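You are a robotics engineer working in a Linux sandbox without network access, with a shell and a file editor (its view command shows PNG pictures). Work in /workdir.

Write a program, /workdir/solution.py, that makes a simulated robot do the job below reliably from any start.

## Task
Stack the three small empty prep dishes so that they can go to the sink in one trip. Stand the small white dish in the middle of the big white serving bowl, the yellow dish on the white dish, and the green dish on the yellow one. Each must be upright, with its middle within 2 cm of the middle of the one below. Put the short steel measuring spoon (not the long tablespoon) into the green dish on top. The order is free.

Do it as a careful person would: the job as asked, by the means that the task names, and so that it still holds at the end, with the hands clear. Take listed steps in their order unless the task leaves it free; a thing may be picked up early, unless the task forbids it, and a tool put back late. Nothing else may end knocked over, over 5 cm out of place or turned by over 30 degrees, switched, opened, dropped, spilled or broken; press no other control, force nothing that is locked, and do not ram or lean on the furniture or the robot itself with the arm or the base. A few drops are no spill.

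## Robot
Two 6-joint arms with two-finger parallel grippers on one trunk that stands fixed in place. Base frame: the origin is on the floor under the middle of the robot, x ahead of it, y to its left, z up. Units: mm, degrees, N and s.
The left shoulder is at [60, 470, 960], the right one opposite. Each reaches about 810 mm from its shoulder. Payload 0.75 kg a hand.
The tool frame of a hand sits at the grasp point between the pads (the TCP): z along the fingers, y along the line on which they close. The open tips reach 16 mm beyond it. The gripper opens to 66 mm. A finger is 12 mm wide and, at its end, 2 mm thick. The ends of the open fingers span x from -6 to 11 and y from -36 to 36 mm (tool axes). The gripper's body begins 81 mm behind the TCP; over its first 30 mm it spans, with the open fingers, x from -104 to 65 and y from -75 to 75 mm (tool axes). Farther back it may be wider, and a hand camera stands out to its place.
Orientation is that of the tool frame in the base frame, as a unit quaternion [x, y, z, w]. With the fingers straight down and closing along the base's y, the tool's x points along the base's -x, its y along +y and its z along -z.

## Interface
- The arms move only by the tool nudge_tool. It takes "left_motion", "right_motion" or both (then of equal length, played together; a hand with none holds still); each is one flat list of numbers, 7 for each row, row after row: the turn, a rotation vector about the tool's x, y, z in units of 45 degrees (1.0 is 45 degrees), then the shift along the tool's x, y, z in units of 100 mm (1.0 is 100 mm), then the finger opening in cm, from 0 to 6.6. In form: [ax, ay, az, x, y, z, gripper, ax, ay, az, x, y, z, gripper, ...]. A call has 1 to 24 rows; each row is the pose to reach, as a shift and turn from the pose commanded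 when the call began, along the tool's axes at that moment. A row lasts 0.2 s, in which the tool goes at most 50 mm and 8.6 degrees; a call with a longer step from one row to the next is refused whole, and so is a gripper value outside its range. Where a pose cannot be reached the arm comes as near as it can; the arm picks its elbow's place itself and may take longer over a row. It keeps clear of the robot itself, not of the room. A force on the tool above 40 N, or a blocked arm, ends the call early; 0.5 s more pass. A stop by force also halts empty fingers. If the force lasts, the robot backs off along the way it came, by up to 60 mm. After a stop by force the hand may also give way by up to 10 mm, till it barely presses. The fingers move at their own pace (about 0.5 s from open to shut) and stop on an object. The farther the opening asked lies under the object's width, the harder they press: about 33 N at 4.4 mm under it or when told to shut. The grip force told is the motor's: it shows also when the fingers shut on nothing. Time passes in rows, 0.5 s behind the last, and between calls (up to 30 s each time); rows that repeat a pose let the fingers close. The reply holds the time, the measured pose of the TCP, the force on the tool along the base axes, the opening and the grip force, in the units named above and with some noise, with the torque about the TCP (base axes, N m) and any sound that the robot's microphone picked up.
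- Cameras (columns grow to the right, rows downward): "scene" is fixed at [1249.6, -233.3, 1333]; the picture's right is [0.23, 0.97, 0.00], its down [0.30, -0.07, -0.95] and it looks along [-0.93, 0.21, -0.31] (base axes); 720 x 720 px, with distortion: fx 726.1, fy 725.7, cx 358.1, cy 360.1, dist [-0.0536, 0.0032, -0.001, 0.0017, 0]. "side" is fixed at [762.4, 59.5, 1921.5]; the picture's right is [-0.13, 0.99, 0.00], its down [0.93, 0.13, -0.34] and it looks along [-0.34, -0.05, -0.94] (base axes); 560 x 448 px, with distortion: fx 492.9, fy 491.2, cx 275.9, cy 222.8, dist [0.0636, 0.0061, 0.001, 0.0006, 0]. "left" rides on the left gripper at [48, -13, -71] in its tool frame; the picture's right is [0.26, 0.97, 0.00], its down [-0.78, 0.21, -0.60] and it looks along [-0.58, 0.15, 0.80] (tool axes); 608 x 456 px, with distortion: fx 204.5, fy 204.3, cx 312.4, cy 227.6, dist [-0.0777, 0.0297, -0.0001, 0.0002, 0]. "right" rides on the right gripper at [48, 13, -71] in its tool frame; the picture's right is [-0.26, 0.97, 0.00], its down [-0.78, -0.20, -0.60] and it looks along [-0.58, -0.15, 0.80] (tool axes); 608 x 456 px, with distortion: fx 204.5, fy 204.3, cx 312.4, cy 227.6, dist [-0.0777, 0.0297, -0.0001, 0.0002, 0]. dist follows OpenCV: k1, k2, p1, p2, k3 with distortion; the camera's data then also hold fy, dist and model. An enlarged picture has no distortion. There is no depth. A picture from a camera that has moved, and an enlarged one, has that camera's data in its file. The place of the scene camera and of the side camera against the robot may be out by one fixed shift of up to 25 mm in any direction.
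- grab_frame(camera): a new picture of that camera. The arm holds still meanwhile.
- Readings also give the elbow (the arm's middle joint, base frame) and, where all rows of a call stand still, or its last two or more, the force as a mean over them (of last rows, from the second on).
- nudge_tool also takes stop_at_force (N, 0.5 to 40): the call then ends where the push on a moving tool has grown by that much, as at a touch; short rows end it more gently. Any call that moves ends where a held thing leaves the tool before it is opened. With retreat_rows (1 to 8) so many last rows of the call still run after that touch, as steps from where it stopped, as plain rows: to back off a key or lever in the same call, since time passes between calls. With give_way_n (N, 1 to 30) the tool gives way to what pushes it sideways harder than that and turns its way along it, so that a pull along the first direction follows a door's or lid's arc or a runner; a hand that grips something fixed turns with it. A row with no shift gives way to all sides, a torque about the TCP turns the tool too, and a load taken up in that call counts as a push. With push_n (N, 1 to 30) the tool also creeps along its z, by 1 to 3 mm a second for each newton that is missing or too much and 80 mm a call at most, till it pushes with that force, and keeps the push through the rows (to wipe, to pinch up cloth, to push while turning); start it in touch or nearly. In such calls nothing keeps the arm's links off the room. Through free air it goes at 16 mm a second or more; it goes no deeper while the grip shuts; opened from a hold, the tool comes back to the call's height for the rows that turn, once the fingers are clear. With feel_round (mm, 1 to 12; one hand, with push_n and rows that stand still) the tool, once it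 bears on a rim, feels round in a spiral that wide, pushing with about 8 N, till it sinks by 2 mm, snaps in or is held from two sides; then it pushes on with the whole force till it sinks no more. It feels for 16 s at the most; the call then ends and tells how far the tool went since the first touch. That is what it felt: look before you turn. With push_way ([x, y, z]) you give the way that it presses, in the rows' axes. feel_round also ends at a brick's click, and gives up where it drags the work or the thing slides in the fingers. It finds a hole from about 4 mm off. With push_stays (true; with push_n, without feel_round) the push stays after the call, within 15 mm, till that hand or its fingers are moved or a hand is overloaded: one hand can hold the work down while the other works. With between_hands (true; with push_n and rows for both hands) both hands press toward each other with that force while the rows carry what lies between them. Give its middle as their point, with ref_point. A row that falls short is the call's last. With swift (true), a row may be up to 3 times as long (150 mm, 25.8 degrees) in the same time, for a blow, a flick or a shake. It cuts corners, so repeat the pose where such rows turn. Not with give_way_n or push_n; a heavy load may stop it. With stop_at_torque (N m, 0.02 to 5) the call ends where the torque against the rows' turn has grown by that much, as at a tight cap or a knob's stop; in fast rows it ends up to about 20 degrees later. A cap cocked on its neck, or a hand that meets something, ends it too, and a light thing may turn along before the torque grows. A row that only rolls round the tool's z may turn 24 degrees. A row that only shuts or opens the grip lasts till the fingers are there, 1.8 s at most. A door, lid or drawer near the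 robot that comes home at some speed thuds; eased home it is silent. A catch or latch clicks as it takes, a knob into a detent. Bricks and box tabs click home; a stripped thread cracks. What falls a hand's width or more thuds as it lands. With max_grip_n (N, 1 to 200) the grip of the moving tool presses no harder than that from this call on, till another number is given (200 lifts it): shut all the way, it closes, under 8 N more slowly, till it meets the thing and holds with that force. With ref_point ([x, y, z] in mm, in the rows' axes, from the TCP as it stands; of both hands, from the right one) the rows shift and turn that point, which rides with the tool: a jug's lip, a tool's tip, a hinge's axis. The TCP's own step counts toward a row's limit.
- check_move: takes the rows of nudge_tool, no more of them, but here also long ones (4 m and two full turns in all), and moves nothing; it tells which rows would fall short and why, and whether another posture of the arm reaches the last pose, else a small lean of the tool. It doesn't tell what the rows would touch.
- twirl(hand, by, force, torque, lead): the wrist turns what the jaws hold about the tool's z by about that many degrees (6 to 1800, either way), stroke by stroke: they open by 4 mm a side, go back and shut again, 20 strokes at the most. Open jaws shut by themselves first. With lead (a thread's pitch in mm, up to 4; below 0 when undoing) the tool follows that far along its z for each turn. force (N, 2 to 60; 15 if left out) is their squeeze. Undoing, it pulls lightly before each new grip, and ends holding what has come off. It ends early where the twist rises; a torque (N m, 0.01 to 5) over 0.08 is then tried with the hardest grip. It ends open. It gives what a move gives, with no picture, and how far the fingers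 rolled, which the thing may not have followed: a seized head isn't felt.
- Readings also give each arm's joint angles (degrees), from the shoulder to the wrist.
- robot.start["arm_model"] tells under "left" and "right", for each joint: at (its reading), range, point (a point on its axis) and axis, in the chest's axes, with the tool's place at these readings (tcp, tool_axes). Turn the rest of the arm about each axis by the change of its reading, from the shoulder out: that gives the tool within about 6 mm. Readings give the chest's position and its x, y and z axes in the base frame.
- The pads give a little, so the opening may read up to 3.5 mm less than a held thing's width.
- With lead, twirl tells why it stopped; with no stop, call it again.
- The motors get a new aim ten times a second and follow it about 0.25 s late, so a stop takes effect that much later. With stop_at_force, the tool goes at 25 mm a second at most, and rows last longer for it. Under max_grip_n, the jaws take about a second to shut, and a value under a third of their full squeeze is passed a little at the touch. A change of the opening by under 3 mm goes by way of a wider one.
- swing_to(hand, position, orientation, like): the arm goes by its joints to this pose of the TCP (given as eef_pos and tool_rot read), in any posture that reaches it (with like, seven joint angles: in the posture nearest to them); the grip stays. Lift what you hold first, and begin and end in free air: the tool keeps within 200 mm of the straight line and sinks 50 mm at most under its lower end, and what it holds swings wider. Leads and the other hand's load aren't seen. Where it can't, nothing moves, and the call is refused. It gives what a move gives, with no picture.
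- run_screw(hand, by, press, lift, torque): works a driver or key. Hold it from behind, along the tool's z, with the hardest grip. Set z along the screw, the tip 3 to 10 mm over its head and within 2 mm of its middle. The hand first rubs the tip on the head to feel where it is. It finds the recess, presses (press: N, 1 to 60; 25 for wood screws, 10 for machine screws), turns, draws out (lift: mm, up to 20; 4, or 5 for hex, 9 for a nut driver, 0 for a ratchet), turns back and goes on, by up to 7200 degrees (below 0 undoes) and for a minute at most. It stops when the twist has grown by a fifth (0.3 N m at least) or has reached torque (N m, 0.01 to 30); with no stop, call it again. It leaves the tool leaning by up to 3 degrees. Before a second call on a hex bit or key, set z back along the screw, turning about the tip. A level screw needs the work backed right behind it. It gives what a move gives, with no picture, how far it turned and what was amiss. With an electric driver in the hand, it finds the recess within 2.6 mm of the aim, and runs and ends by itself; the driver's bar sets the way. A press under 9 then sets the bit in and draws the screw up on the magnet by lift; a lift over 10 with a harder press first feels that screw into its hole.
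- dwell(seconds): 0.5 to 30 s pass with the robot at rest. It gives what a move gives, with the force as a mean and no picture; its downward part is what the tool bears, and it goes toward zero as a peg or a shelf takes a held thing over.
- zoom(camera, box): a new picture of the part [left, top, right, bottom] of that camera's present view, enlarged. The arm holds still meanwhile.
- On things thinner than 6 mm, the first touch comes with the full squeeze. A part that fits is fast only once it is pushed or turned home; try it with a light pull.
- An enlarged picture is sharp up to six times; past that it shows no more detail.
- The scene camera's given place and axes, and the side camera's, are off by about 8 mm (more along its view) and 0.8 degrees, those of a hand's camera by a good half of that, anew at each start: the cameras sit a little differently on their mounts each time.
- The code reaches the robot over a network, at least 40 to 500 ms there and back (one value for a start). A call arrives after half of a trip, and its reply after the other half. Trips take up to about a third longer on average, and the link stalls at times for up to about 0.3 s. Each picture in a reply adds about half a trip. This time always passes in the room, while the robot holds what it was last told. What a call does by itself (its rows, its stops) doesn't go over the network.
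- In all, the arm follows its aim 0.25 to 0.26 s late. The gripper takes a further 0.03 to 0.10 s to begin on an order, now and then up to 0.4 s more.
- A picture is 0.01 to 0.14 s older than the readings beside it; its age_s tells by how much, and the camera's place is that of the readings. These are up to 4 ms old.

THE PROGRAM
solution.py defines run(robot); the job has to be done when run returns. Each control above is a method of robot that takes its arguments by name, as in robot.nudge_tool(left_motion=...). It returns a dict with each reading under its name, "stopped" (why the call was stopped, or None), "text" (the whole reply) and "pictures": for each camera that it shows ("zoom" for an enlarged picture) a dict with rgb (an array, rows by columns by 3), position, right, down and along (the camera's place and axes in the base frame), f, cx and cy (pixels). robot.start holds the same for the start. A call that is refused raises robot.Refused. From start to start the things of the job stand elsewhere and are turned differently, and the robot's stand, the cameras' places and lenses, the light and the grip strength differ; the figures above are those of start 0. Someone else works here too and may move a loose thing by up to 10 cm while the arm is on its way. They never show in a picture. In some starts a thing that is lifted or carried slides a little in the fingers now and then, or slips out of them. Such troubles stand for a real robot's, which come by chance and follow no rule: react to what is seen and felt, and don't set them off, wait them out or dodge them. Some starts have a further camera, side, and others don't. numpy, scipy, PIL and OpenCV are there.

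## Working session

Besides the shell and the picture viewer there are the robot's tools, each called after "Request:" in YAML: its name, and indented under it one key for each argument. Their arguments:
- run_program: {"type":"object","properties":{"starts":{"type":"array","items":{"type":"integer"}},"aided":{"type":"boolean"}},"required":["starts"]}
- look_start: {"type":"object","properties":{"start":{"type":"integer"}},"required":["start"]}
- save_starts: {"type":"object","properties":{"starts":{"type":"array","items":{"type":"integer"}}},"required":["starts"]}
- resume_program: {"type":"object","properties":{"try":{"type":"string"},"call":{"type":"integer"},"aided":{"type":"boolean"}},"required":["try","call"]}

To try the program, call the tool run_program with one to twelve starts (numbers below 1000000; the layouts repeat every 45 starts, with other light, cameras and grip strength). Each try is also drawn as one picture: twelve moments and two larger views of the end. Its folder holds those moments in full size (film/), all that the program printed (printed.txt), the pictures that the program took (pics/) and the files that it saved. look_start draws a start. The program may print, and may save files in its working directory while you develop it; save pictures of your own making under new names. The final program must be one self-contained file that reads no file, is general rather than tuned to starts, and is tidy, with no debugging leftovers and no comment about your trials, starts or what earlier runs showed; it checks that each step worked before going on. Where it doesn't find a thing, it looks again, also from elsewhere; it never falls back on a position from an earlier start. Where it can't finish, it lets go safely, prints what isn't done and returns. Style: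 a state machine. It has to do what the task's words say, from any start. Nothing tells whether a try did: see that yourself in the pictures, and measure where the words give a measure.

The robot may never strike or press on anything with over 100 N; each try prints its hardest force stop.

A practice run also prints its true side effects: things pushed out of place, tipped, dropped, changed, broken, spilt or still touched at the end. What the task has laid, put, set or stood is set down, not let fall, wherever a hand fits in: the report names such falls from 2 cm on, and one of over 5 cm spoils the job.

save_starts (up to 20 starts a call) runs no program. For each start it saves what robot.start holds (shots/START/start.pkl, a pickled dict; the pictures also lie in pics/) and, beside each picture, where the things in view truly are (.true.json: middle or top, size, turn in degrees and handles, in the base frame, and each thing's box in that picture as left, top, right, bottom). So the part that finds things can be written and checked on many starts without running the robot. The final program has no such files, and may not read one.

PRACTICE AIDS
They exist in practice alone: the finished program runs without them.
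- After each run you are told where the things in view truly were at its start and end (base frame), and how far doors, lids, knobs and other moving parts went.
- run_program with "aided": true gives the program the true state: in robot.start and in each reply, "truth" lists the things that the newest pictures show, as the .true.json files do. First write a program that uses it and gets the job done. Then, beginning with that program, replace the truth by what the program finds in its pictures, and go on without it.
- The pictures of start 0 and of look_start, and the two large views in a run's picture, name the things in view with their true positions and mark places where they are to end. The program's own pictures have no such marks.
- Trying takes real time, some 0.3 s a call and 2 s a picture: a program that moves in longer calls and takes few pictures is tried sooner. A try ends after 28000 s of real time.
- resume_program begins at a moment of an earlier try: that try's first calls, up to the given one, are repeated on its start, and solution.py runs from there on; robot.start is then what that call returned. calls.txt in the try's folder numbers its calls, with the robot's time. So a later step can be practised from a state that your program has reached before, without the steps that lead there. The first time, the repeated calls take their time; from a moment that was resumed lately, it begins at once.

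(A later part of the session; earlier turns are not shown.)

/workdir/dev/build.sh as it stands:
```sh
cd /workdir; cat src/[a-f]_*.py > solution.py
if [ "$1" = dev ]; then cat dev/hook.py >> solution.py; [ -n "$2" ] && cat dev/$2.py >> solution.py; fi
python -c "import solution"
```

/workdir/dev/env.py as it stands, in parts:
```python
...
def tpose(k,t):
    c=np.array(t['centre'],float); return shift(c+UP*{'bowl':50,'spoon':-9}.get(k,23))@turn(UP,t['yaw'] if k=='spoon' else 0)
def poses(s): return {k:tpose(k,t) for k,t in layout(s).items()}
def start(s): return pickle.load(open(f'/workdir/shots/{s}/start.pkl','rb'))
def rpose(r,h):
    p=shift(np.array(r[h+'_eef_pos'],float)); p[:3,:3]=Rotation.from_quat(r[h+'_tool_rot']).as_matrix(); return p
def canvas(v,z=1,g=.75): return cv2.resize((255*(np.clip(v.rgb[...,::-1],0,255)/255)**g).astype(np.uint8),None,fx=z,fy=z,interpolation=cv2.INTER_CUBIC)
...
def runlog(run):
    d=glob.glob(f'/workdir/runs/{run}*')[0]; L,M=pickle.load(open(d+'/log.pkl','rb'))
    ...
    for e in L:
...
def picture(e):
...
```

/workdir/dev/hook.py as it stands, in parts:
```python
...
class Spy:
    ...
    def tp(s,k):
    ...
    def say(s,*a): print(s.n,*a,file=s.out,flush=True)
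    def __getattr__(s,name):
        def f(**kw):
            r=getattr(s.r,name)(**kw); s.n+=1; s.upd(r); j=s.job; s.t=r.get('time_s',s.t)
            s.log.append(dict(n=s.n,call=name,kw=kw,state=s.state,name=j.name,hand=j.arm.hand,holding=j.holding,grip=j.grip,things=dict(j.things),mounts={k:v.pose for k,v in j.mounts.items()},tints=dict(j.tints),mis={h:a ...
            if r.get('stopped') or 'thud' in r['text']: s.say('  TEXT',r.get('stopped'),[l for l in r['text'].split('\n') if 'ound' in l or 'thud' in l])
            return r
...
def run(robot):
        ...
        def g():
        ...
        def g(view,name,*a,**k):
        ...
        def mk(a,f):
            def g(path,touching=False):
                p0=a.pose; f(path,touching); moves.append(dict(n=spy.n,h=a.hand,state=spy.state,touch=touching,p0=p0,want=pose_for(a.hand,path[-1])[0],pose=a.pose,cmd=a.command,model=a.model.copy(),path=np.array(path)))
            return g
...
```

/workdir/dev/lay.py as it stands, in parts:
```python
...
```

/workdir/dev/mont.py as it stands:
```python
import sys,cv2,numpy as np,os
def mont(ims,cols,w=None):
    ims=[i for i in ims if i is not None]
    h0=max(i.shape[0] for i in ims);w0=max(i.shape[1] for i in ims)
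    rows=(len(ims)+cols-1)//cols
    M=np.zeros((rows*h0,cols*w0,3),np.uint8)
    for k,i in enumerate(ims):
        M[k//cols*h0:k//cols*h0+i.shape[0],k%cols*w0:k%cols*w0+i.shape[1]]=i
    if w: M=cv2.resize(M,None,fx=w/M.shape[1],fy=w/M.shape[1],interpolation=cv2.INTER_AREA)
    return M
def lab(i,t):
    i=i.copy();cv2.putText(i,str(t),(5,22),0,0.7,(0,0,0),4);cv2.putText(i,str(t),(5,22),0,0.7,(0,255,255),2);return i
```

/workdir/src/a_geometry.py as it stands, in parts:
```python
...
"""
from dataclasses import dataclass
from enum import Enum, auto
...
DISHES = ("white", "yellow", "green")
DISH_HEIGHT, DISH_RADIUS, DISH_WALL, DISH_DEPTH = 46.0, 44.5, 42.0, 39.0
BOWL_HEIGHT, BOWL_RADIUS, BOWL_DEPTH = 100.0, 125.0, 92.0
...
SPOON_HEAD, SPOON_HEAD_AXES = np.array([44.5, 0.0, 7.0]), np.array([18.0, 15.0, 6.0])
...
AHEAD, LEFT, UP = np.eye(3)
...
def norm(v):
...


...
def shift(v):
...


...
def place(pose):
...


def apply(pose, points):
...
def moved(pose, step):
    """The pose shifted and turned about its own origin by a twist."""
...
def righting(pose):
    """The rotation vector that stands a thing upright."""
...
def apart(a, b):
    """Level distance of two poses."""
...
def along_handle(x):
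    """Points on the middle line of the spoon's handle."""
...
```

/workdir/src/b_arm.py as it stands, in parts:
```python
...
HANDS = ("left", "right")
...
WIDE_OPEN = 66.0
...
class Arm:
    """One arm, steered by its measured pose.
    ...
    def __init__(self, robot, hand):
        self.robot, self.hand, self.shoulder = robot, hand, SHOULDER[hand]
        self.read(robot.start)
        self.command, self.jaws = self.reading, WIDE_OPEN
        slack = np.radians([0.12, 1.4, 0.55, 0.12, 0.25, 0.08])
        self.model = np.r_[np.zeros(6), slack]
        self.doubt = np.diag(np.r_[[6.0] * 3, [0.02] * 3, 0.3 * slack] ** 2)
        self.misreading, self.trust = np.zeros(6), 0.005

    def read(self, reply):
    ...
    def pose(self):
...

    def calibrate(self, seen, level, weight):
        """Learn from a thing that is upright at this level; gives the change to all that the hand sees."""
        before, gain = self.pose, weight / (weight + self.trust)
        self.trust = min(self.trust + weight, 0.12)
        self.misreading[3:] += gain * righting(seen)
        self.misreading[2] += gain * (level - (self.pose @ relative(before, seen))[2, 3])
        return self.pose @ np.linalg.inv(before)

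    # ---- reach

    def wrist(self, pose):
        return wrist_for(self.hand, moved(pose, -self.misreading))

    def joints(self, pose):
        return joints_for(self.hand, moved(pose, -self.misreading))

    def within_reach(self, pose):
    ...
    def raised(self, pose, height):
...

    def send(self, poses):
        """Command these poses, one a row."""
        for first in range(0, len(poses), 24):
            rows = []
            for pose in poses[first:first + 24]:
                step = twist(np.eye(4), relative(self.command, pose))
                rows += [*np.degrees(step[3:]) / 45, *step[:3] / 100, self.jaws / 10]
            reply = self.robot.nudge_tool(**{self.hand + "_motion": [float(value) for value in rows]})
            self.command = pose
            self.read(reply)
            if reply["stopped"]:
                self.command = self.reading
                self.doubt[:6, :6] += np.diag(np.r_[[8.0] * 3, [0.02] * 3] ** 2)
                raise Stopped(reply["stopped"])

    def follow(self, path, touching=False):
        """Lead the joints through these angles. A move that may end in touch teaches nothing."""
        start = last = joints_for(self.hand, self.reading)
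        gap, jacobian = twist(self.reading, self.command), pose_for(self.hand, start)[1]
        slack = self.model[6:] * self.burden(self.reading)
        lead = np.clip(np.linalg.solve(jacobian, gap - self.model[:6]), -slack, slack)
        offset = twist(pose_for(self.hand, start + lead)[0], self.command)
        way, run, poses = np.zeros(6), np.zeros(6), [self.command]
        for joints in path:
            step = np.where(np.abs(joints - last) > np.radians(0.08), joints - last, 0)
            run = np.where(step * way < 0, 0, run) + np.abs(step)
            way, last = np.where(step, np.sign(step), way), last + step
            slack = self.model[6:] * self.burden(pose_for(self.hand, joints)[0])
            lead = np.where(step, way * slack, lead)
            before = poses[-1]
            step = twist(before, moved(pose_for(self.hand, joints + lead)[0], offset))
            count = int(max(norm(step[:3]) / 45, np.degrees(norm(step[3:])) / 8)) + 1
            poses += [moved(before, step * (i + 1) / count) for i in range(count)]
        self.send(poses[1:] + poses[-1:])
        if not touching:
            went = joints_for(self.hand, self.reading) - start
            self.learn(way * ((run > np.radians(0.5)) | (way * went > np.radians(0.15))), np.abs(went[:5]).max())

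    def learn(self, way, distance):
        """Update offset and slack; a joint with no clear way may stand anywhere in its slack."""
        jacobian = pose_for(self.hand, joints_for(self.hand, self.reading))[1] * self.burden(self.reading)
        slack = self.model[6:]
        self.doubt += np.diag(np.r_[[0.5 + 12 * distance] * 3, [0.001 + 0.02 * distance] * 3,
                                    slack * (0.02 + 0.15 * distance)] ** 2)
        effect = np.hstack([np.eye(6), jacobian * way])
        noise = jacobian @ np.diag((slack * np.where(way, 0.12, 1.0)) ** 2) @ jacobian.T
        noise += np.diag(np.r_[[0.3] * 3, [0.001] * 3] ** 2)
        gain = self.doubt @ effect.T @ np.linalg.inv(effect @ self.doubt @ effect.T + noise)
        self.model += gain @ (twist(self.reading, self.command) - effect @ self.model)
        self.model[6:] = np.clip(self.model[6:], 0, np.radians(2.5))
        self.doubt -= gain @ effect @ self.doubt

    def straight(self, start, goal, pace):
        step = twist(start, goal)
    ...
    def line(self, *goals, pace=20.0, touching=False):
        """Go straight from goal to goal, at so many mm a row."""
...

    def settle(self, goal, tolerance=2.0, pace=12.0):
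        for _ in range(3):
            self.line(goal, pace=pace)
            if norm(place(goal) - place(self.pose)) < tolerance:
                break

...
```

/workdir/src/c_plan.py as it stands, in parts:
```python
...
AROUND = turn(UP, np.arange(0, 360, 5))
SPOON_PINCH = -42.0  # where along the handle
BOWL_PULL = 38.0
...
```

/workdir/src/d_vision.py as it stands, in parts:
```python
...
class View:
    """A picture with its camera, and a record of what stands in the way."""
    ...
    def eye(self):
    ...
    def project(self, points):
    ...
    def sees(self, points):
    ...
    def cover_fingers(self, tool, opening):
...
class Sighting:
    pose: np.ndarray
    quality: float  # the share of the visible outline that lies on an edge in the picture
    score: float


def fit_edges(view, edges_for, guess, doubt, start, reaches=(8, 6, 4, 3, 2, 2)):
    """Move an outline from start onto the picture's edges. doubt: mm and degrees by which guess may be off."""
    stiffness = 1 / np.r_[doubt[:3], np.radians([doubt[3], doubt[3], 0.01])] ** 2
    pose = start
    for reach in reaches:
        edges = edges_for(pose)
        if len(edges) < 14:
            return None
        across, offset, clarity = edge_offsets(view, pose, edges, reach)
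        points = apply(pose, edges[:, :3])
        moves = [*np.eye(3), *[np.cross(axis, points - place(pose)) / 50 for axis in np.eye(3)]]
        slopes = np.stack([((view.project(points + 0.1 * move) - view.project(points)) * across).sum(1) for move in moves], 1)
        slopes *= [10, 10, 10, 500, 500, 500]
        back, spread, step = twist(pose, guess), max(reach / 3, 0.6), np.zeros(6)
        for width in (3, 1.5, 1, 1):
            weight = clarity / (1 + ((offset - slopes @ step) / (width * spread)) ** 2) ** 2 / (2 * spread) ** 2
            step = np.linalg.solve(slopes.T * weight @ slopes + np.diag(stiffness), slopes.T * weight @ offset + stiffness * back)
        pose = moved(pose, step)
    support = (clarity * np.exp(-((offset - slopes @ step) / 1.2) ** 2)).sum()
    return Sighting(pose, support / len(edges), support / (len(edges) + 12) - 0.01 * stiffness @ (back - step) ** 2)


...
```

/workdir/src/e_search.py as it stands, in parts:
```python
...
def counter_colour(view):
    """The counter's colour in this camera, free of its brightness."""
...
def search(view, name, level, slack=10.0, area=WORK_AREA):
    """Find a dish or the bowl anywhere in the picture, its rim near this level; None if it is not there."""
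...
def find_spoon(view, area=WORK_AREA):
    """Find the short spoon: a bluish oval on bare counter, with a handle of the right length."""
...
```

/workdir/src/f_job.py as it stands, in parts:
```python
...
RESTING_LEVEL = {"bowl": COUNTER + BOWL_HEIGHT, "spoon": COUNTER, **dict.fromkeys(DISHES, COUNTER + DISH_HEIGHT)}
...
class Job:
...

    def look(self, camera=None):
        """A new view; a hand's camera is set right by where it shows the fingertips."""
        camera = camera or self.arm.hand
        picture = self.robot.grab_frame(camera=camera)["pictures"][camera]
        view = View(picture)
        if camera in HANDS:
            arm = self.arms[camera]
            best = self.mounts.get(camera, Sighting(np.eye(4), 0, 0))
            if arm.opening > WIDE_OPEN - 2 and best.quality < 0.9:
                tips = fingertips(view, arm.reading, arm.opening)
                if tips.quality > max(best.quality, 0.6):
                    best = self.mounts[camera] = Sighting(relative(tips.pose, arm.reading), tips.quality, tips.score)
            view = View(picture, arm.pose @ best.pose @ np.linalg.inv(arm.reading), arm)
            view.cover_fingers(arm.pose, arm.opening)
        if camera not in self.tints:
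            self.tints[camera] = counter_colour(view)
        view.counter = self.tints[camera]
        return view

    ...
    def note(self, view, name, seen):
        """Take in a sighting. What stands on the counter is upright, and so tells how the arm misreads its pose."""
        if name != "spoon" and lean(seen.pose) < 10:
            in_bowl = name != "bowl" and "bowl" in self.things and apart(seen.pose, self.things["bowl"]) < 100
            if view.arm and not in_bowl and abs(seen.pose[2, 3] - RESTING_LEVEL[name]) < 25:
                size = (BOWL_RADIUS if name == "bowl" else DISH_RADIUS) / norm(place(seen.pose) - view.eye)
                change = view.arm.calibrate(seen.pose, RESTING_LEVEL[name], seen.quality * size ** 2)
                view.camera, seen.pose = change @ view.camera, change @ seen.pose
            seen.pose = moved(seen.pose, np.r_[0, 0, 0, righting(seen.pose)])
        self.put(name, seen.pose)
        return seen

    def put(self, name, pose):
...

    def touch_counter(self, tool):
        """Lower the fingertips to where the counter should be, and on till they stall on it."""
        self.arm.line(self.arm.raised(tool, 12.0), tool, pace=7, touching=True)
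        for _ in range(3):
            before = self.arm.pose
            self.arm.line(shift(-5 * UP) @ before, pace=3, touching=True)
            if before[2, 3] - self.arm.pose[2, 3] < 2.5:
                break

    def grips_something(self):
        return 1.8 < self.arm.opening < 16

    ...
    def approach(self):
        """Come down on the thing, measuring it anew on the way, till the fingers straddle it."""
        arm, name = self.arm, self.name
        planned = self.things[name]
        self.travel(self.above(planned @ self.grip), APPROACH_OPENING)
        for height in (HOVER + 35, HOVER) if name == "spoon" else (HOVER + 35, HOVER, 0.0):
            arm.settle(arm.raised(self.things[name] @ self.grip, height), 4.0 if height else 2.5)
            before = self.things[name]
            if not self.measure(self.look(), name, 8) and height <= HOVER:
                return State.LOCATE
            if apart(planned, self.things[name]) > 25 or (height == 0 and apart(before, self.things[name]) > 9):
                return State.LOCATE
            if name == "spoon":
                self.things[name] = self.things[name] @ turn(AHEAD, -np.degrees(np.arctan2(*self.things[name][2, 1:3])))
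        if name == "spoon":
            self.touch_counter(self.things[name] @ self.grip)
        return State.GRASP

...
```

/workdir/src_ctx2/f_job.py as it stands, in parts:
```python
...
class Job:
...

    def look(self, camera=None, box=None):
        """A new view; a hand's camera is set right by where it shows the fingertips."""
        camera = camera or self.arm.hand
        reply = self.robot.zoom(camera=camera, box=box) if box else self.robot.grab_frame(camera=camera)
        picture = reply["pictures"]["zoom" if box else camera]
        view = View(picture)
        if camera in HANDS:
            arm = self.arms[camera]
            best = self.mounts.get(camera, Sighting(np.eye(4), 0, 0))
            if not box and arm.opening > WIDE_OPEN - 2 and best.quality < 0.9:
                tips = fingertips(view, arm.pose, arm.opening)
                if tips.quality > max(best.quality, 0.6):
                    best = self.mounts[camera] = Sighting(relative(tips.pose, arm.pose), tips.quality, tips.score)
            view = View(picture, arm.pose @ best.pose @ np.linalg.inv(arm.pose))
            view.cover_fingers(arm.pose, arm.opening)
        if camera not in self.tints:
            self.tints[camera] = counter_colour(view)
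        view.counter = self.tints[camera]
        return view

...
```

```bash
cd /workdir; for s in 0 5 14; do echo == $s; cut -c1-190 runs/010_start$s/out.txt; cat runs/010_start$s/printed.txt; done
```

```text
== 0
2     find bowl q0.85 s0.63 err [-1.7  1.2  0.2] tilt [ 0. -0.] [-2.3  2.1  0.5]
2     find white MISS 
2     find yellow MISS 
2     find green q0.69 s0.59 err [-2.2  1.4 -0.5] tilt [0. 0.] [-2.2  2.1  0.7]
2     find spoon q0.59 s0.59 err [ -5. -10.   6.] tilt (169, 46, 178.0, 0) [-2.2  2.1  0.7]
5     find bowl q0.90 s0.43 err [-10.   -5.9   0.5] tilt [-0.  0.] [-6.   0.3  0.6]
5     find white q0.96 s0.85 err [-6.7 -5.1  0.5] tilt [-0.  0.] [-6.2  0.3  0.7]
5     find yellow q0.84 s0.75 err [ -9.  -11.3  -6.1] tilt [-0.  0.] [-5.8  0.4  0.8]
5     find green MISS 
5     find spoon q0.65 s0.65 err [-232.1  905.3    0.1] tilt (120, -5, 178.0, 0) [-5.8  0.4  0.8]
5 t13 SURVEY None left -> INSPECT open 66.0 
6 PINCH -42.0
9     find spoon q0.57 s0.57 err [-228.6  814.     7.2] tilt (95, -53, 178.0, 0) [-5.8  0.4  0.8]
9     measure spoon q0.57 s0.57 err [-228.6  814.     7.2] tilt (95, -53, 178.0, 0) [-5.8  0.4  0.8]
9 t24 LOCATE spoon left -> PLAN open 66.0 [504.0, -345.0, 919.0] tilt 0
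13     find spoon MISS 
13     measure spoon MISS 
15     find spoon MISS 
15     measure spoon MISS 
15 t34 APPROACH spoon left -> LOCATE open 29.9 [504.0, -345.0, 919.0] tilt 0
15 PINCH -28.0
18     find spoon q0.53 s0.53 err [-279.6  945.     2.2] tilt (-107, -24, 178.0, 0) [-5.8  0.4  0.8]
18     measure spoon q0.53 s0.53 err [-279.6  945.     2.2] tilt (-107, -24, 178.0, 0) [-5.8  0.4  0.8]
18 t40 LOCATE spoon left -> PLAN open 66.0 [504.0, -345.0, 919.0] tilt 0
21     find spoon MISS 
21     measure spoon MISS 
23     find spoon q0.54 s0.54 err [-254.8  973.     3.3] tilt (117, 31, 178.0, 0) [-5.8  0.4  0.8]
23     measure spoon q0.54 s0.54 err [-254.8  973.     3.3] tilt (117, 31, 178.0, 0) [-5.8  0.4  0.8]
23 t48 APPROACH spoon left -> LOCATE open 29.9 [504.0, -345.0, 919.0] tilt 0
23 PINCH -16.0
26     find spoon q0.51 s0.51 err [-283.5 1019.3    0.5] tilt (140, 11, 178.0, 0) [-5.8  0.4  0.8]
26     measure spoon q0.51 s0.51 err [-283.5 1019.3    0.5] tilt (140, 11, 178.0, 0) [-5.8  0.4  0.8]
26 t53 LOCATE spoon left -> PLAN open 66.0 [504.0, -345.0, 919.0] tilt 0
29     find spoon q0.56 s0.56 err [-282.3 1085.2    3.9] tilt (125, 34, 178.0, 0) [-5.8  0.4  0.8]
29     measure spoon q0.56 s0.56 err [-282.3 1085.2    3.9] tilt (125, 34, 178.0, 0) [-5.8  0.4  0.8]
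29 t60 APPROACH spoon left -> LOCATE open 29.9 [504.0, -345.0, 919.0] tilt 0
== 5
2     find bowl q0.90 s0.68 err [-3.3 -6.5 -0.1] tilt [-0.  0.] [ 2.  -1.6 -3.3]
2     find white MISS 
2     find yellow MISS 
2     find green q0.66 s0.58 err [-3.6 -8.7 -3.9] tilt [0. 0.] [ 2.2 -1.6 -3.3]
2     find spoon q0.87 s0.87 err [ -5.9 -11.4   0. ] tilt (85, -1, 86.0, 0) [ 2.2 -1.6 -3.3]
5     find bowl q0.59 s0.32 err [  8.  -20.3  -5. ] tilt [-0.  0.] [33.3  4.8  2.4]
5     find white MISS 
5     find yellow q0.87 s0.73 err [-12.1   8.4   2.4] tilt [-0. -0.] [32.9  4.8  2.3]
5     find green MISS 
5     find spoon q0.73 s0.73 err [152.9 769.9   6.3] tilt (94, -48, 86.0, 0) [32.9  4.8  2.3]
5 t13 SURVEY None left -> INSPECT open 66.1 
6 PINCH -42.0
8     find spoon q0.89 s0.89 err [-1.8  1.6  0. ] tilt (81, -3, 86.0, 0) [ 2.2 -1.6 -3.3]
8     measure spoon q0.89 s0.89 err [-1.8  1.6  0. ] tilt (81, -3, 86.0, 0) [ 2.2 -1.6 -3.3]
8 t23 LOCATE spoon right -> PLAN open 66.1 [404.0, -283.0, 919.0] tilt 0
12     find spoon q0.66 s0.66 err [-2.8  0.5  0.1] tilt (79, 4, 86.0, 0) [ 2.2 -1.6 -3.3]
12     measure spoon q0.66 s0.66 err [-2.8  0.5  0.1] tilt (79, 4, 86.0, 0) [ 2.2 -1.6 -3.3]
14     find spoon q0.52 s0.52 err [-4.1 -2.8  0.2] tilt (80, 7, 86.0, 0) [ 2.2 -1.6 -3.3]
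14     measure spoon q0.52 s0.52 err [-4.1 -2.8  0.2] tilt (80, 7, 86.0, 0) [ 2.2 -1.6 -3.3]
16 t36 APPROACH spoon right -> GRASP open 30.8 [404.0, -283.0, 919.0] tilt 0
16    z [391.8, -326.9, 963.0] [1.5, 1.5, 5.5]
16    z [391.3, -330.0, 927.4] [6.2, 1.1, 17.7]
16    z [391.6, -330.1, 927.4] [2.0, 0.3, 26.3]
18   TEXT stopped in row 1 (right hand): the force on the tool passed its limit at 40 N (the readings are from after the stop); the commanded pose is now the measured one []
18 STOP stopped in row 1 (right hand): the force on the tool passed its limit at 40 N (the readings are from after the stop); the commanded pose is now the measured one
22 PINCH -28.0
25     find spoon q0.91 s0.91 err [-0.1  1.   0.2] tilt (79, -7, 81.0, 0) [ 2.2 -1.6 -3.3]
25     measure spoon q0.91 s0.91 err [-0.1  1.   0.2] tilt (79, -7, 81.0, 0) [ 2.2 -1.6 -3.3]
25 t51 LOCATE spoon right -> PLAN open 66.1 [396.0, -282.0, 919.0] tilt 0
29     find spoon q0.78 s0.78 err [-5.9  1.7  1.2] tilt (75, 17, 81.0, 0) [ 2.2 -1.6 -3.3]
29     measure spoon q0.78 s0.78 err [-5.9  1.7  1.2] tilt (75, 17, 81.0, 0) [ 2.2 -1.6 -3.3]
31     find spoon q0.66 s0.66 err [-1.   1.2  0. ] tilt (78, 2, 81.0, 0) [ 2.2 -1.6 -3.3]
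31     measure spoon q0.66 s0.66 err [-1.   1.2  0. ] tilt (78, 2, 81.0, 0) [ 2.2 -1.6 -3.3]
33 t64 APPROACH spoon right -> GRASP open 31.2 [396.0, -282.0, 919.0] tilt 0
33    z [381.1, -310.2, 964.3] [2.0, -0.3, 5.0]
33    z [389.2, -312.1, 927.5] [6.2, 2.8, 18.9]
33    z [389.4, -312.2, 927.5] [1.7, 0.7, 25.7]
37     held True open 7.6 tip [-28.  -0.   0.] tilt 0 err [0.1 0.9 2.8] [-0.1 -0.1] 1
37 t68 GRASP spoon right -> CARRY open 7.6 [395.0, -282.0, 935.0] tilt 1
41   after {'name': 'steel measuring spoon', 'centre': [395.0, -283.0, 919.0], 'size': [125.0, 30.0, 19.0], 'yaw': 80.0, 'tilt': 0, 'foot_top_z': [910.0, 929.0]}
41 PINCH -16.0
44     find spoon q0.90 s0.90 err [-1.1 -1.3  0.2] tilt (79, -7, 80.0, 0) [ 2.2 -1.6 -3.3]
44     measure spoon q0.90 s0.90 err [-1.1 -1.3  0.2] tilt (79, -7, 80.0, 0) [ 2.2 -1.6 -3.3]
44 t81 LOCATE spoon right -> PLAN open 65.7 [395.0, -283.0, 919.0] tilt 0
48     find spoon q0.76 s0.76 err [-4.2  2.7  0.1] tilt (74, 5, 80.0, 0) [ 2.2 -1.6 -3.3]
48     measure spoon q0.76 s0.76 err [-4.2  2.7  0.1] tilt (74, 5, 80.0, 0) [ 2.2 -1.6 -3.3]
50     find spoon q0.70 s0.70 err [-0.3  3.   0.6] tilt (75, -12, 80.0, 0) [ 2.2 -1.6 -3.3]
50     measure spoon q0.70 s0.70 err [-0.3  3.   0.6] tilt (75, -12, 80.0, 0) [ 2.2 -1.6 -3.3]
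52 t95 APPROACH spoon right -> GRASP open 30.8 [395.0, -283.0, 919.0] tilt 0
52    z [385.1, -299.8, 964.8] [2.9, -0.4, 6.2]
52    z [390.2, -298.0, 927.7] [5.6, 2.8, 17.7]
52    z [390.4, -298.1, 927.7] [2.9, 1.3, 24.4]
54   TEXT stopped in row 1 (right hand): the force on the tool passed its limit at 40 N (the readings are from after the stop); the commanded pose is now the measured one []
54 STOP stopped in row 1 (right hand): the force on the tool passed its limit at 40 N (the readings are from after the stop); the commanded pose is now the measured one
== 14
2     find bowl q0.87 s0.59 err [ 8.5 -4.7  0.4] tilt [-0. -0.] [-4.2  0.2 -0.2]
2     find white MISS 
2     find yellow MISS 
2     find green q0.66 s0.51 err [-0.9 -7.4 -4. ] tilt [0. 0.] [-3.8  0.  -0.1]
2     find spoon q0.81 s0.81 err [-3.8 -3.6  0. ] tilt (83, 0, 86.0, 0) [-3.8  0.  -0.1]
5     find bowl q0.92 s0.60 err [ -7.1 -11.3   0.2] tilt [ 0. -0.] [-3.4  0.2  2. ]
5     find white q0.96 s0.81 err [ -4.  -11.2   2.8] tilt [ 0. -0.] [-3.7  0.3  2.2]
5     find yellow q0.84 s0.75 err [ -6.4 -16.7  -1.2] tilt [ 0. -0.] [-3.7  0.3  2.3]
5     find green MISS 
5     find spoon q0.78 s0.78 err [169.6 733.3   4.8] tilt (91, -39, 86.0, 0) [-3.7  0.3  2.3]
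5 t14 SURVEY None left -> INSPECT open 65.9 
6 PINCH -42.0
8     find spoon q0.84 s0.84 err [-3.9 -3.7  0.1] tilt (82, -3, 86.0, 0) [-3.8  0.  -0.1]
8     measure spoon q0.84 s0.84 err [-3.9 -3.7  0.1] tilt (82, -3, 86.0, 0) [-3.8  0.  -0.1]
8 t25 LOCATE spoon right -> PLAN open 65.9 [401.0, -191.0, 919.0] tilt 0
12     find spoon q0.53 s0.53 err [9.5 1.  2.8] tilt (88, -28, 86.0, 0) [-3.8  0.  -0.1]
12     measure spoon q0.53 s0.53 err [9.5 1.  2.8] tilt (88, -28, 86.0, 0) [-3.8  0.  -0.1]
14     find spoon q0.54 s0.54 err [9.6 0.9 0.9] tilt (91, -15, 86.0, 0) [-3.8  0.  -0.1]
14     measure spoon q0.54 s0.54 err [9.6 0.9 0.9] tilt (91, -15, 86.0, 0) [-3.8  0.  -0.1]
16 t43 APPROACH spoon right -> GRASP open 30.9 [402.0, -191.0, 919.0] tilt 1
16    z [409.1, -235.7, 970.5] [0.2, 1.7, 6.1]
16    z [413.3, -235.1, 936.0] [5.3, 4.0, 18.1]
16    z [413.9, -234.9, 935.8] [5.1, 2.3, 23.0]
20     held True open 0.0 tip [-42.  -0.   0.] tilt 0 err [-4.6 -1.5 18.4] [0.5 0.2] 0
20 t48 GRASP spoon right -> CARRY open 0.0 [415.0, -188.0, 919.0] tilt 0
24   after {'name': 'steel measuring spoon', 'centre': [415.0, -188.0, 919.0], 'size': [125.0, 30.0, 19.0], 'yaw': 86.0, 'tilt': 0, 'foot_top_z': [910.0, 929.0]}
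24 PINCH -28.0
27     find spoon q0.86 s0.86 err [-3.8 -4.3  0. ] tilt (83, -3, 86.0, 0) [-3.8  0.  -0.1]
27     measure spoon q0.86 s0.86 err [-3.8 -4.3  0. ] tilt (83, -3, 86.0, 0) [-3.8  0.  -0.1]
27 t65 LOCATE spoon right -> PLAN open 65.9 [415.0, -188.0, 919.0] tilt 0
31     find spoon q0.66 s0.66 err [8.3 1.4 1.4] tilt (88, -19, 86.0, 0) [-3.8  0.  -0.1]
31     measure spoon q0.66 s0.66 err [8.3 1.4 1.4] tilt (88, -19, 86.0, 0) [-3.8  0.  -0.1]
33     find spoon q0.59 s0.59 err [40.  12.   6.7] tilt (132, -50, 86.0, 0) [-3.8  0.  -0.1]
33     measure spoon q0.59 s0.59 err [40.  12.   6.7] tilt (132, -50, 86.0, 0) [-3.8  0.  -0.1]
33 t78 APPROACH spoon right -> LOCATE open 30.1 [415.0, -188.0, 919.0] tilt 0
33 PINCH -16.0
37     find spoon q0.84 s0.84 err [-2.3 -3.2  0.2] tilt (85, -6, 86.0, 0) [-3.8  0.  -0.1]
37     measure spoon q0.84 s0.84 err [-2.3 -3.2  0.2] tilt (85, -6, 86.0, 0) [-3.8  0.  -0.1]
37 t90 LOCATE spoon right -> PLAN open 65.9 [415.0, -188.0, 919.0] tilt 0
41     find spoon q0.61 s0.61 err [-2.   0.3  0.2] tilt (79, 6, 86.0, 0) [-3.8  0.  -0.1]
41     measure spoon q0.61 s0.61 err [-2.   0.3  0.2] tilt (79, 6, 86.0, 0) [-3.8  0.  -0.1]
43     find spoon q0.62 s0.62 err [ 2.5 -1.2  0.5] tilt (84, -11, 86.0, 0) [-3.8  0.  -0.1]
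43     measure spoon q0.62 s0.62 err [ 2.5 -1.2  0.5] tilt (84, -11, 86.0, 0) [-3.8  0.  -0.1]
46 t109 APPROACH spoon right -> GRASP open 31.0 [415.0, -188.0, 919.0] tilt 0
46    z [412.9, -210.3, 930.4] [1.0, 1.4, 6.1]
46    z [412.1, -211.3, 926.0] [0.8, -1.3, 12.1]
46    z [412.6, -211.4, 926.0] [3.2, 0.5, 22.9]
48   TEXT stopped in row 1 (right hand): the force on the tool passed its limit at 40 N (the readings are from after the stop); the commanded pose is now the measured one []
48 STOP stopped in row 1 (right hand): the force on the tool passed its limit at 40 N (the readings are from after the stop); the commanded pose is now the measured one
```

```bash
cd /workdir && cat >> dev/env.py <<'E'
def lview(L,n,after=False):
    """view of log entry n, with the calibration of that time (or after it)"""
    e=L[n-1]; p=picture(e); h=e['kw']['camera']
    if h not in HANDS: v=View(p); v.counter=counter_colour(v); return v
    r=[x for x in L[:n] if h+'_eef_pos' in x['r']][-1]['r']; T=rpose(r,h)
    m=next((x['mounts'][h] for x in L[n:] if h in x['mounts']),np.eye(4))
    A=moved(T,(L[min(n,len(L)-1)] if after else e)['mis'][h])
    v=View(p,A@m@np.linalg.inv(T)); v.cover_fingers(A,r[h+'_opening']); v.tool=A; v.opening=r[h+'_opening']
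    v.counter=next((x['tints'][h] for x in L[n:] if h in x['tints']),v.counter); return v
def showspoon(im,v,P,z=1,col=(255,0,0)):
    pts=np.vstack([SPOON_HEAD+SPOON_HEAD_AXES*AROUND[::4,:3,0],along_handle(np.arange(-62.,27,6))])
    for u in v.project(apply(P,pts)): cv2.circle(im,tuple(np.round((u+.5)*z-.5).astype(int)),1,col,-1)
    return im
E
python - <<'E'
exec(open('/workdir/dev/env.py').read())
ims=[]
for run,ns in (('010_start0',(2,5,9)),('010_start5',(5,14,37)),('010_start14',(5,12,33))):
    L,M=runlog(run)
    for n in ns:
        v=lview(L,n); ims.append(lab(canvas(v),f'{run[4:]} {n}'))
cv2.imwrite('pics/m.png',mont(ims,3))
E
```

```text
(no output)
```

View /workdir/pics/m.png

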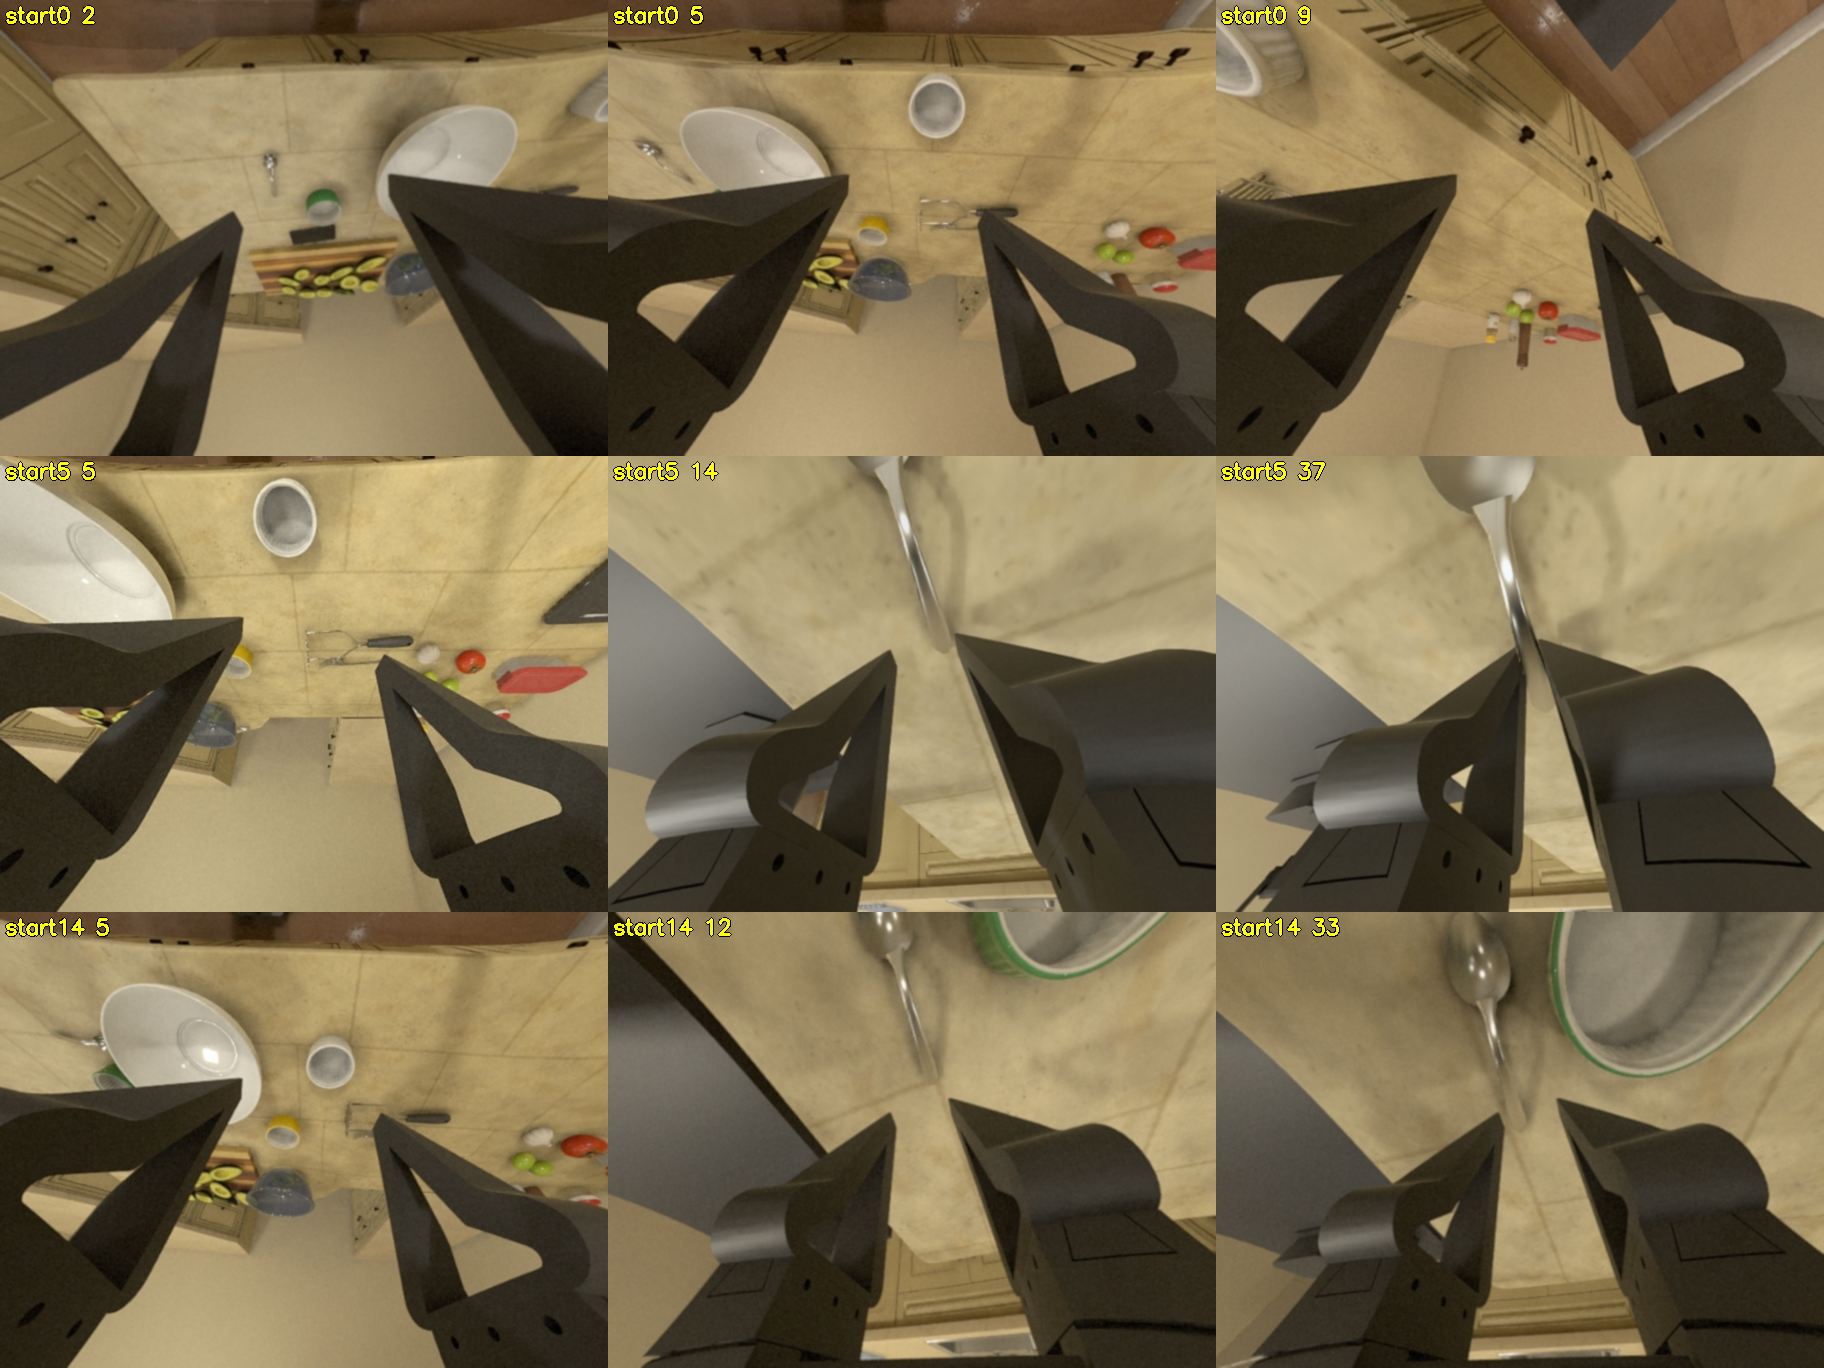

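```bash
cd /workdir && python - <<'E'
def sub(f,*pairs):
    s=open(f).read()
    for a,b in zip(pairs[::2],pairs[1::2]):
        assert a in s,(f,a); s=s.replace(a,b)
    open(f,'w').write(s)
open('dev/sub.py','w').write('''def sub(f,*pairs):
    f='/workdir/'+f; s=open(f).read()
    for a,b in zip(pairs[::2],pairs[1::2]):
        assert a in s,(f,a); s=s.replace(a,b)
    open(f,'w').write(s)
def between(f,a,b,new):
    f='/workdir/'+f; s=open(f).read(); i=s.index(a); j=s.index(b,i+1) if b else len(s)
    open(f,'w').write(s[:i]+new+s[j:])
''')
exec(open('dev/sub.py').read())
between('src/b_arm.py','    def calibrate(','    # ---- reach','''    def calibrate(self, seen, level):
        """Learn from a thing that is upright at this level; gives the change to all that the hand sees."""
        before = self.pose
        x, y, _ = place(seen.pose) - place(before)
        effect = np.array([[1, y, -x], [0, 1, 0], [0, 0, 1]])
        noise = 6 * seen.doubt[2:5, 2:5] + np.diag([2.5, 0.015, 0.015]) ** 2
        gain = self.misgiving @ effect.T @ np.linalg.inv(effect @ self.misgiving @ effect.T + noise)
        self.misreading[2:5] += gain @ np.r_[level - seen.pose[2, 3], righting(seen.pose)[:2]]
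        self.misgiving -= gain @ effect @ self.misgiving
        return self.pose @ np.linalg.inv(before)

''')
sub('src/b_arm.py','self.misreading, self.trust = np.zeros(6), 0.005','self.misreading, self.misgiving = np.zeros(6), np.diag([7, 0.05, 0.05]) ** 2',
'''        self.doubt -= gain @ effect @ self.doubt
''','''        self.doubt -= gain @ effect @ self.doubt
        self.misgiving += min(distance, 0.5) * np.diag([4, 0.02, 0.02]) ** 2
''',
'def send(self, poses):','def send(self, poses, **options):',
'[float(value) for value in rows]})','[float(value) for value in rows]}, **options)',
'def follow(self, path, touching=False):','def follow(self, path, touching=False, **options):',
'self.send(poses[1:] + poses[-1:])','self.send(poses[1:] + poses[-1:], **options)',
'''    def settle(''','''    def feel(self, goal):
        """Go slowly toward a goal, till the fingers touch something."""
        with suppress(Stopped):
            self.follow(self.straight(self.pose, goal, 2.0), touching=True, stop_at_force=4.0)

    def settle(''')
sub('src/a_geometry.py','from dataclasses','from contextlib import suppress\nfrom dataclasses')
sub('src/d_vision.py','''    score: float
''','''    score: float
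    doubt: np.ndarray = None  # the covariance of the pose, as a twist
''','''            step = np.linalg.solve(slopes.T * weight @ slopes + np.diag(stiffness), slopes.T * weight @ offset + stiffness * back)
''','''            spread_left = np.linalg.inv(slopes.T * weight @ slopes + np.diag(stiffness))
            step = spread_left @ (slopes.T * weight @ offset + stiffness * back)
'''.replace('spread_left','covariance'),'(back - step) ** 2)\n','(back - step) ** 2, covariance)\n')
sub('src/c_plan.py','SPOON_PINCH = -42.0','SPOON_PINCH = -27.0')
sub('src/f_job.py','''                size = (BOWL_RADIUS if name == "bowl" else DISH_RADIUS) / norm(place(seen.pose) - view.eye)
                change = view.arm.calibrate(seen.pose, RESTING_LEVEL[name], seen.quality * size ** 2)
''','''                change = view.arm.calibrate(seen, RESTING_LEVEL[name])
''','def look(self, camera=None):','def look(self, camera=None, box=None):',
'''        picture = self.robot.grab_frame(camera=camera)["pictures"][camera]
''','''        reply = self.robot.zoom(camera=camera, box=box) if box else self.robot.grab_frame(camera=camera)
        picture = reply["pictures"]["zoom" if box else camera]
''','if arm.opening > WIDE_OPEN - 2 and best','if not box and arm.opening > WIDE_OPEN - 2 and best',
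'''            arm.settle(arm.raised(self.things[name] @ self.grip, height), 4.0 if height else 2.5)
''','''            overlook = shift(AHEAD * 20 * (name == "spoon"))
            arm.settle(arm.raised(self.things[name] @ overlook @ self.grip, height), 4.0 if height else 2.5)
''')
between('src/f_job.py','    def touch_counter(','    def grips_something','''    def touch_counter(self, tool):
        """Lower the fingertips till they touch the counter."""
        self.arm.line(self.arm.raised(tool, 24.0), self.arm.raised(tool, 12.0), pace=8)
        for _ in range(3):
            self.arm.feel(shift(-9 * UP) @ tool)
            if self.arm.pose[2, 3] < tool[2, 3] + 8:
                break

''')
sub('dev/hook.py','def g(path,touching=False):','def g(path,touching=False,**o):','f(path,touching);','f(path,touching,**o);',
"if r.get('stopped') or 'thud' in r['text']: s.say('  TEXT',r.get('stopped'),","if r.get('stopped') or 'thud' in r['text']: s.say('  TEXT',(r.get('stopped') or '')[:90],r.get(j.arm.hand+'_eef_pos'),r.get(j.arm.hand+'_contact_force'),")
E
cat > dev/exp_truthspoon.py <<'E'
def MAIN(job,spy):
    real=job.find
    def box(view,c):
        p=view.project(c+np.array([[x,y,5] for x in (-85,85) for y in (-85,85)])); h,w=view.depth.shape
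        lo=np.clip(p.min(0),0,[w-20,h-20]); hi=np.clip(p.max(0),20,[w,h]); return [int(v) for v in (*lo,*np.maximum(hi,lo+20))]
    def find(view,name,*a):
        if name!='spoon': return real(view,name,*a)
        if not view.arm: return None
        P=spy.tp('spoon'); r=find_spoon(view,*a)
        if r and apart(r.pose,P)>60 and spy.state=='SURVEY': job.look(view.arm.hand,box(view,place(r.pose)))
        if view.arm.hand=='right' and spy.state in('SURVEY','LOCATE'): job.look('right',box(view,place(P)))
        job.put('spoon',P); return Sighting(P,1,1)
    job.find=find
    job.run()
E
python - <<'E'
exec(open('/workdir/dev/env.py').read())
class R: start=start(0)
for run in ('010_start0','010_start5','010_start14'):
    L,M=runlog(run)
    for n,h in ((2,'right'),(5,'left')):
        v=lview(L,n); a=Arm(R,h); a.reading=v.tool; out=[]
        for name in ('bowl',)+DISHES:
            r=search(v,name,1010 if name=='bowl' else 956)
            if r:
                ch=a.calibrate(r,1010 if name=='bowl' else 956); v.camera=ch@v.camera
                out.append('%s q%.2f sd%s mis%s err%s'%(name[0],r.quality,np.sqrt(np.diag(r.doubt))[2:5]*[1,57,57],a.misreading[2:5]*[1,57,57],place(ch@r.pose)-place(tpose(name,L[n]['T'][name]))))
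        print(run,h,'\n    '.join(['']+out))
E
sh dev/build.sh dev exp_truthspoon
```

```text
010_start0 right 
    b q0.85 sd[1.6 0.5 0.8] mis[-0.2  1.8  0.4] err[-1.2 -0.2  0.9]
    g q0.69 sd[3.6 1.4 1.2] mis[0.6 1.9 1.1] err[-3.9  0.6 -0. ]
010_start0 left 
    b q0.90 sd[5.9 0.8 0.9] mis[-0.8  0.8  0.4] err[-9.2 -4.   3.7]
    w q0.96 sd[1.8 1.1 0.8] mis[-4.3  0.4  0.9] err[-7.5 -4.6  2. ]
    y q0.83 sd[3.5 1.4 1.3] mis[-3.9  0.5  0.8] err[-10.3 -10.5  -3.5]
010_start5 right 
    b q0.90 sd[1.7 0.6 0.6] mis[-0.2 -1.  -2.4] err[-7.  -4.  -1.2]
    g q0.66 sd[5.3 1.4 1.6] mis[ 0.9 -1.2 -2.6] err[-10.9  -8.2  -2.8]
010_start5 left 
    b q0.59 sd[5.7 1.4 3. ] mis[0.9 2.1 0.9] err[ 14.9 -32.9 -17. ]
    w q0.94 sd[1.6 1.2 0.8] mis[-2.6  2.2  0.1] err[-11.9  -9.4   2. ]
    y q0.87 sd[5.5 1.6 2. ] mis[-2.3  2.3  0.1] err[-10.8  -0.8  -0.9]
010_start14 right 
    b q0.87 sd[3.8 0.6 0.6] mis[-0.6 -0.1 -0.2] err[ 8.4 -6.   1.9]
    g q0.66 sd[5.4 1.3 1.3] mis[ 0.7 -0.2 -0.1] err[-0.  -8.4 -1.1]
010_start14 left 
    b q0.92 sd[1.3 0.5 0.7] mis[-2.   0.5  1.7] err[ -5.7 -10.1   1.1]
    w q0.96 sd[2.1 1.1 1. ] mis[-3.5  0.1  2.3] err[ -4.6 -11.8   2.5]
    y q0.84 sd[3.2 1.3 1.2] mis[-2.8  0.2  2.6] err[ -8.  -17.2  -1.9]
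```

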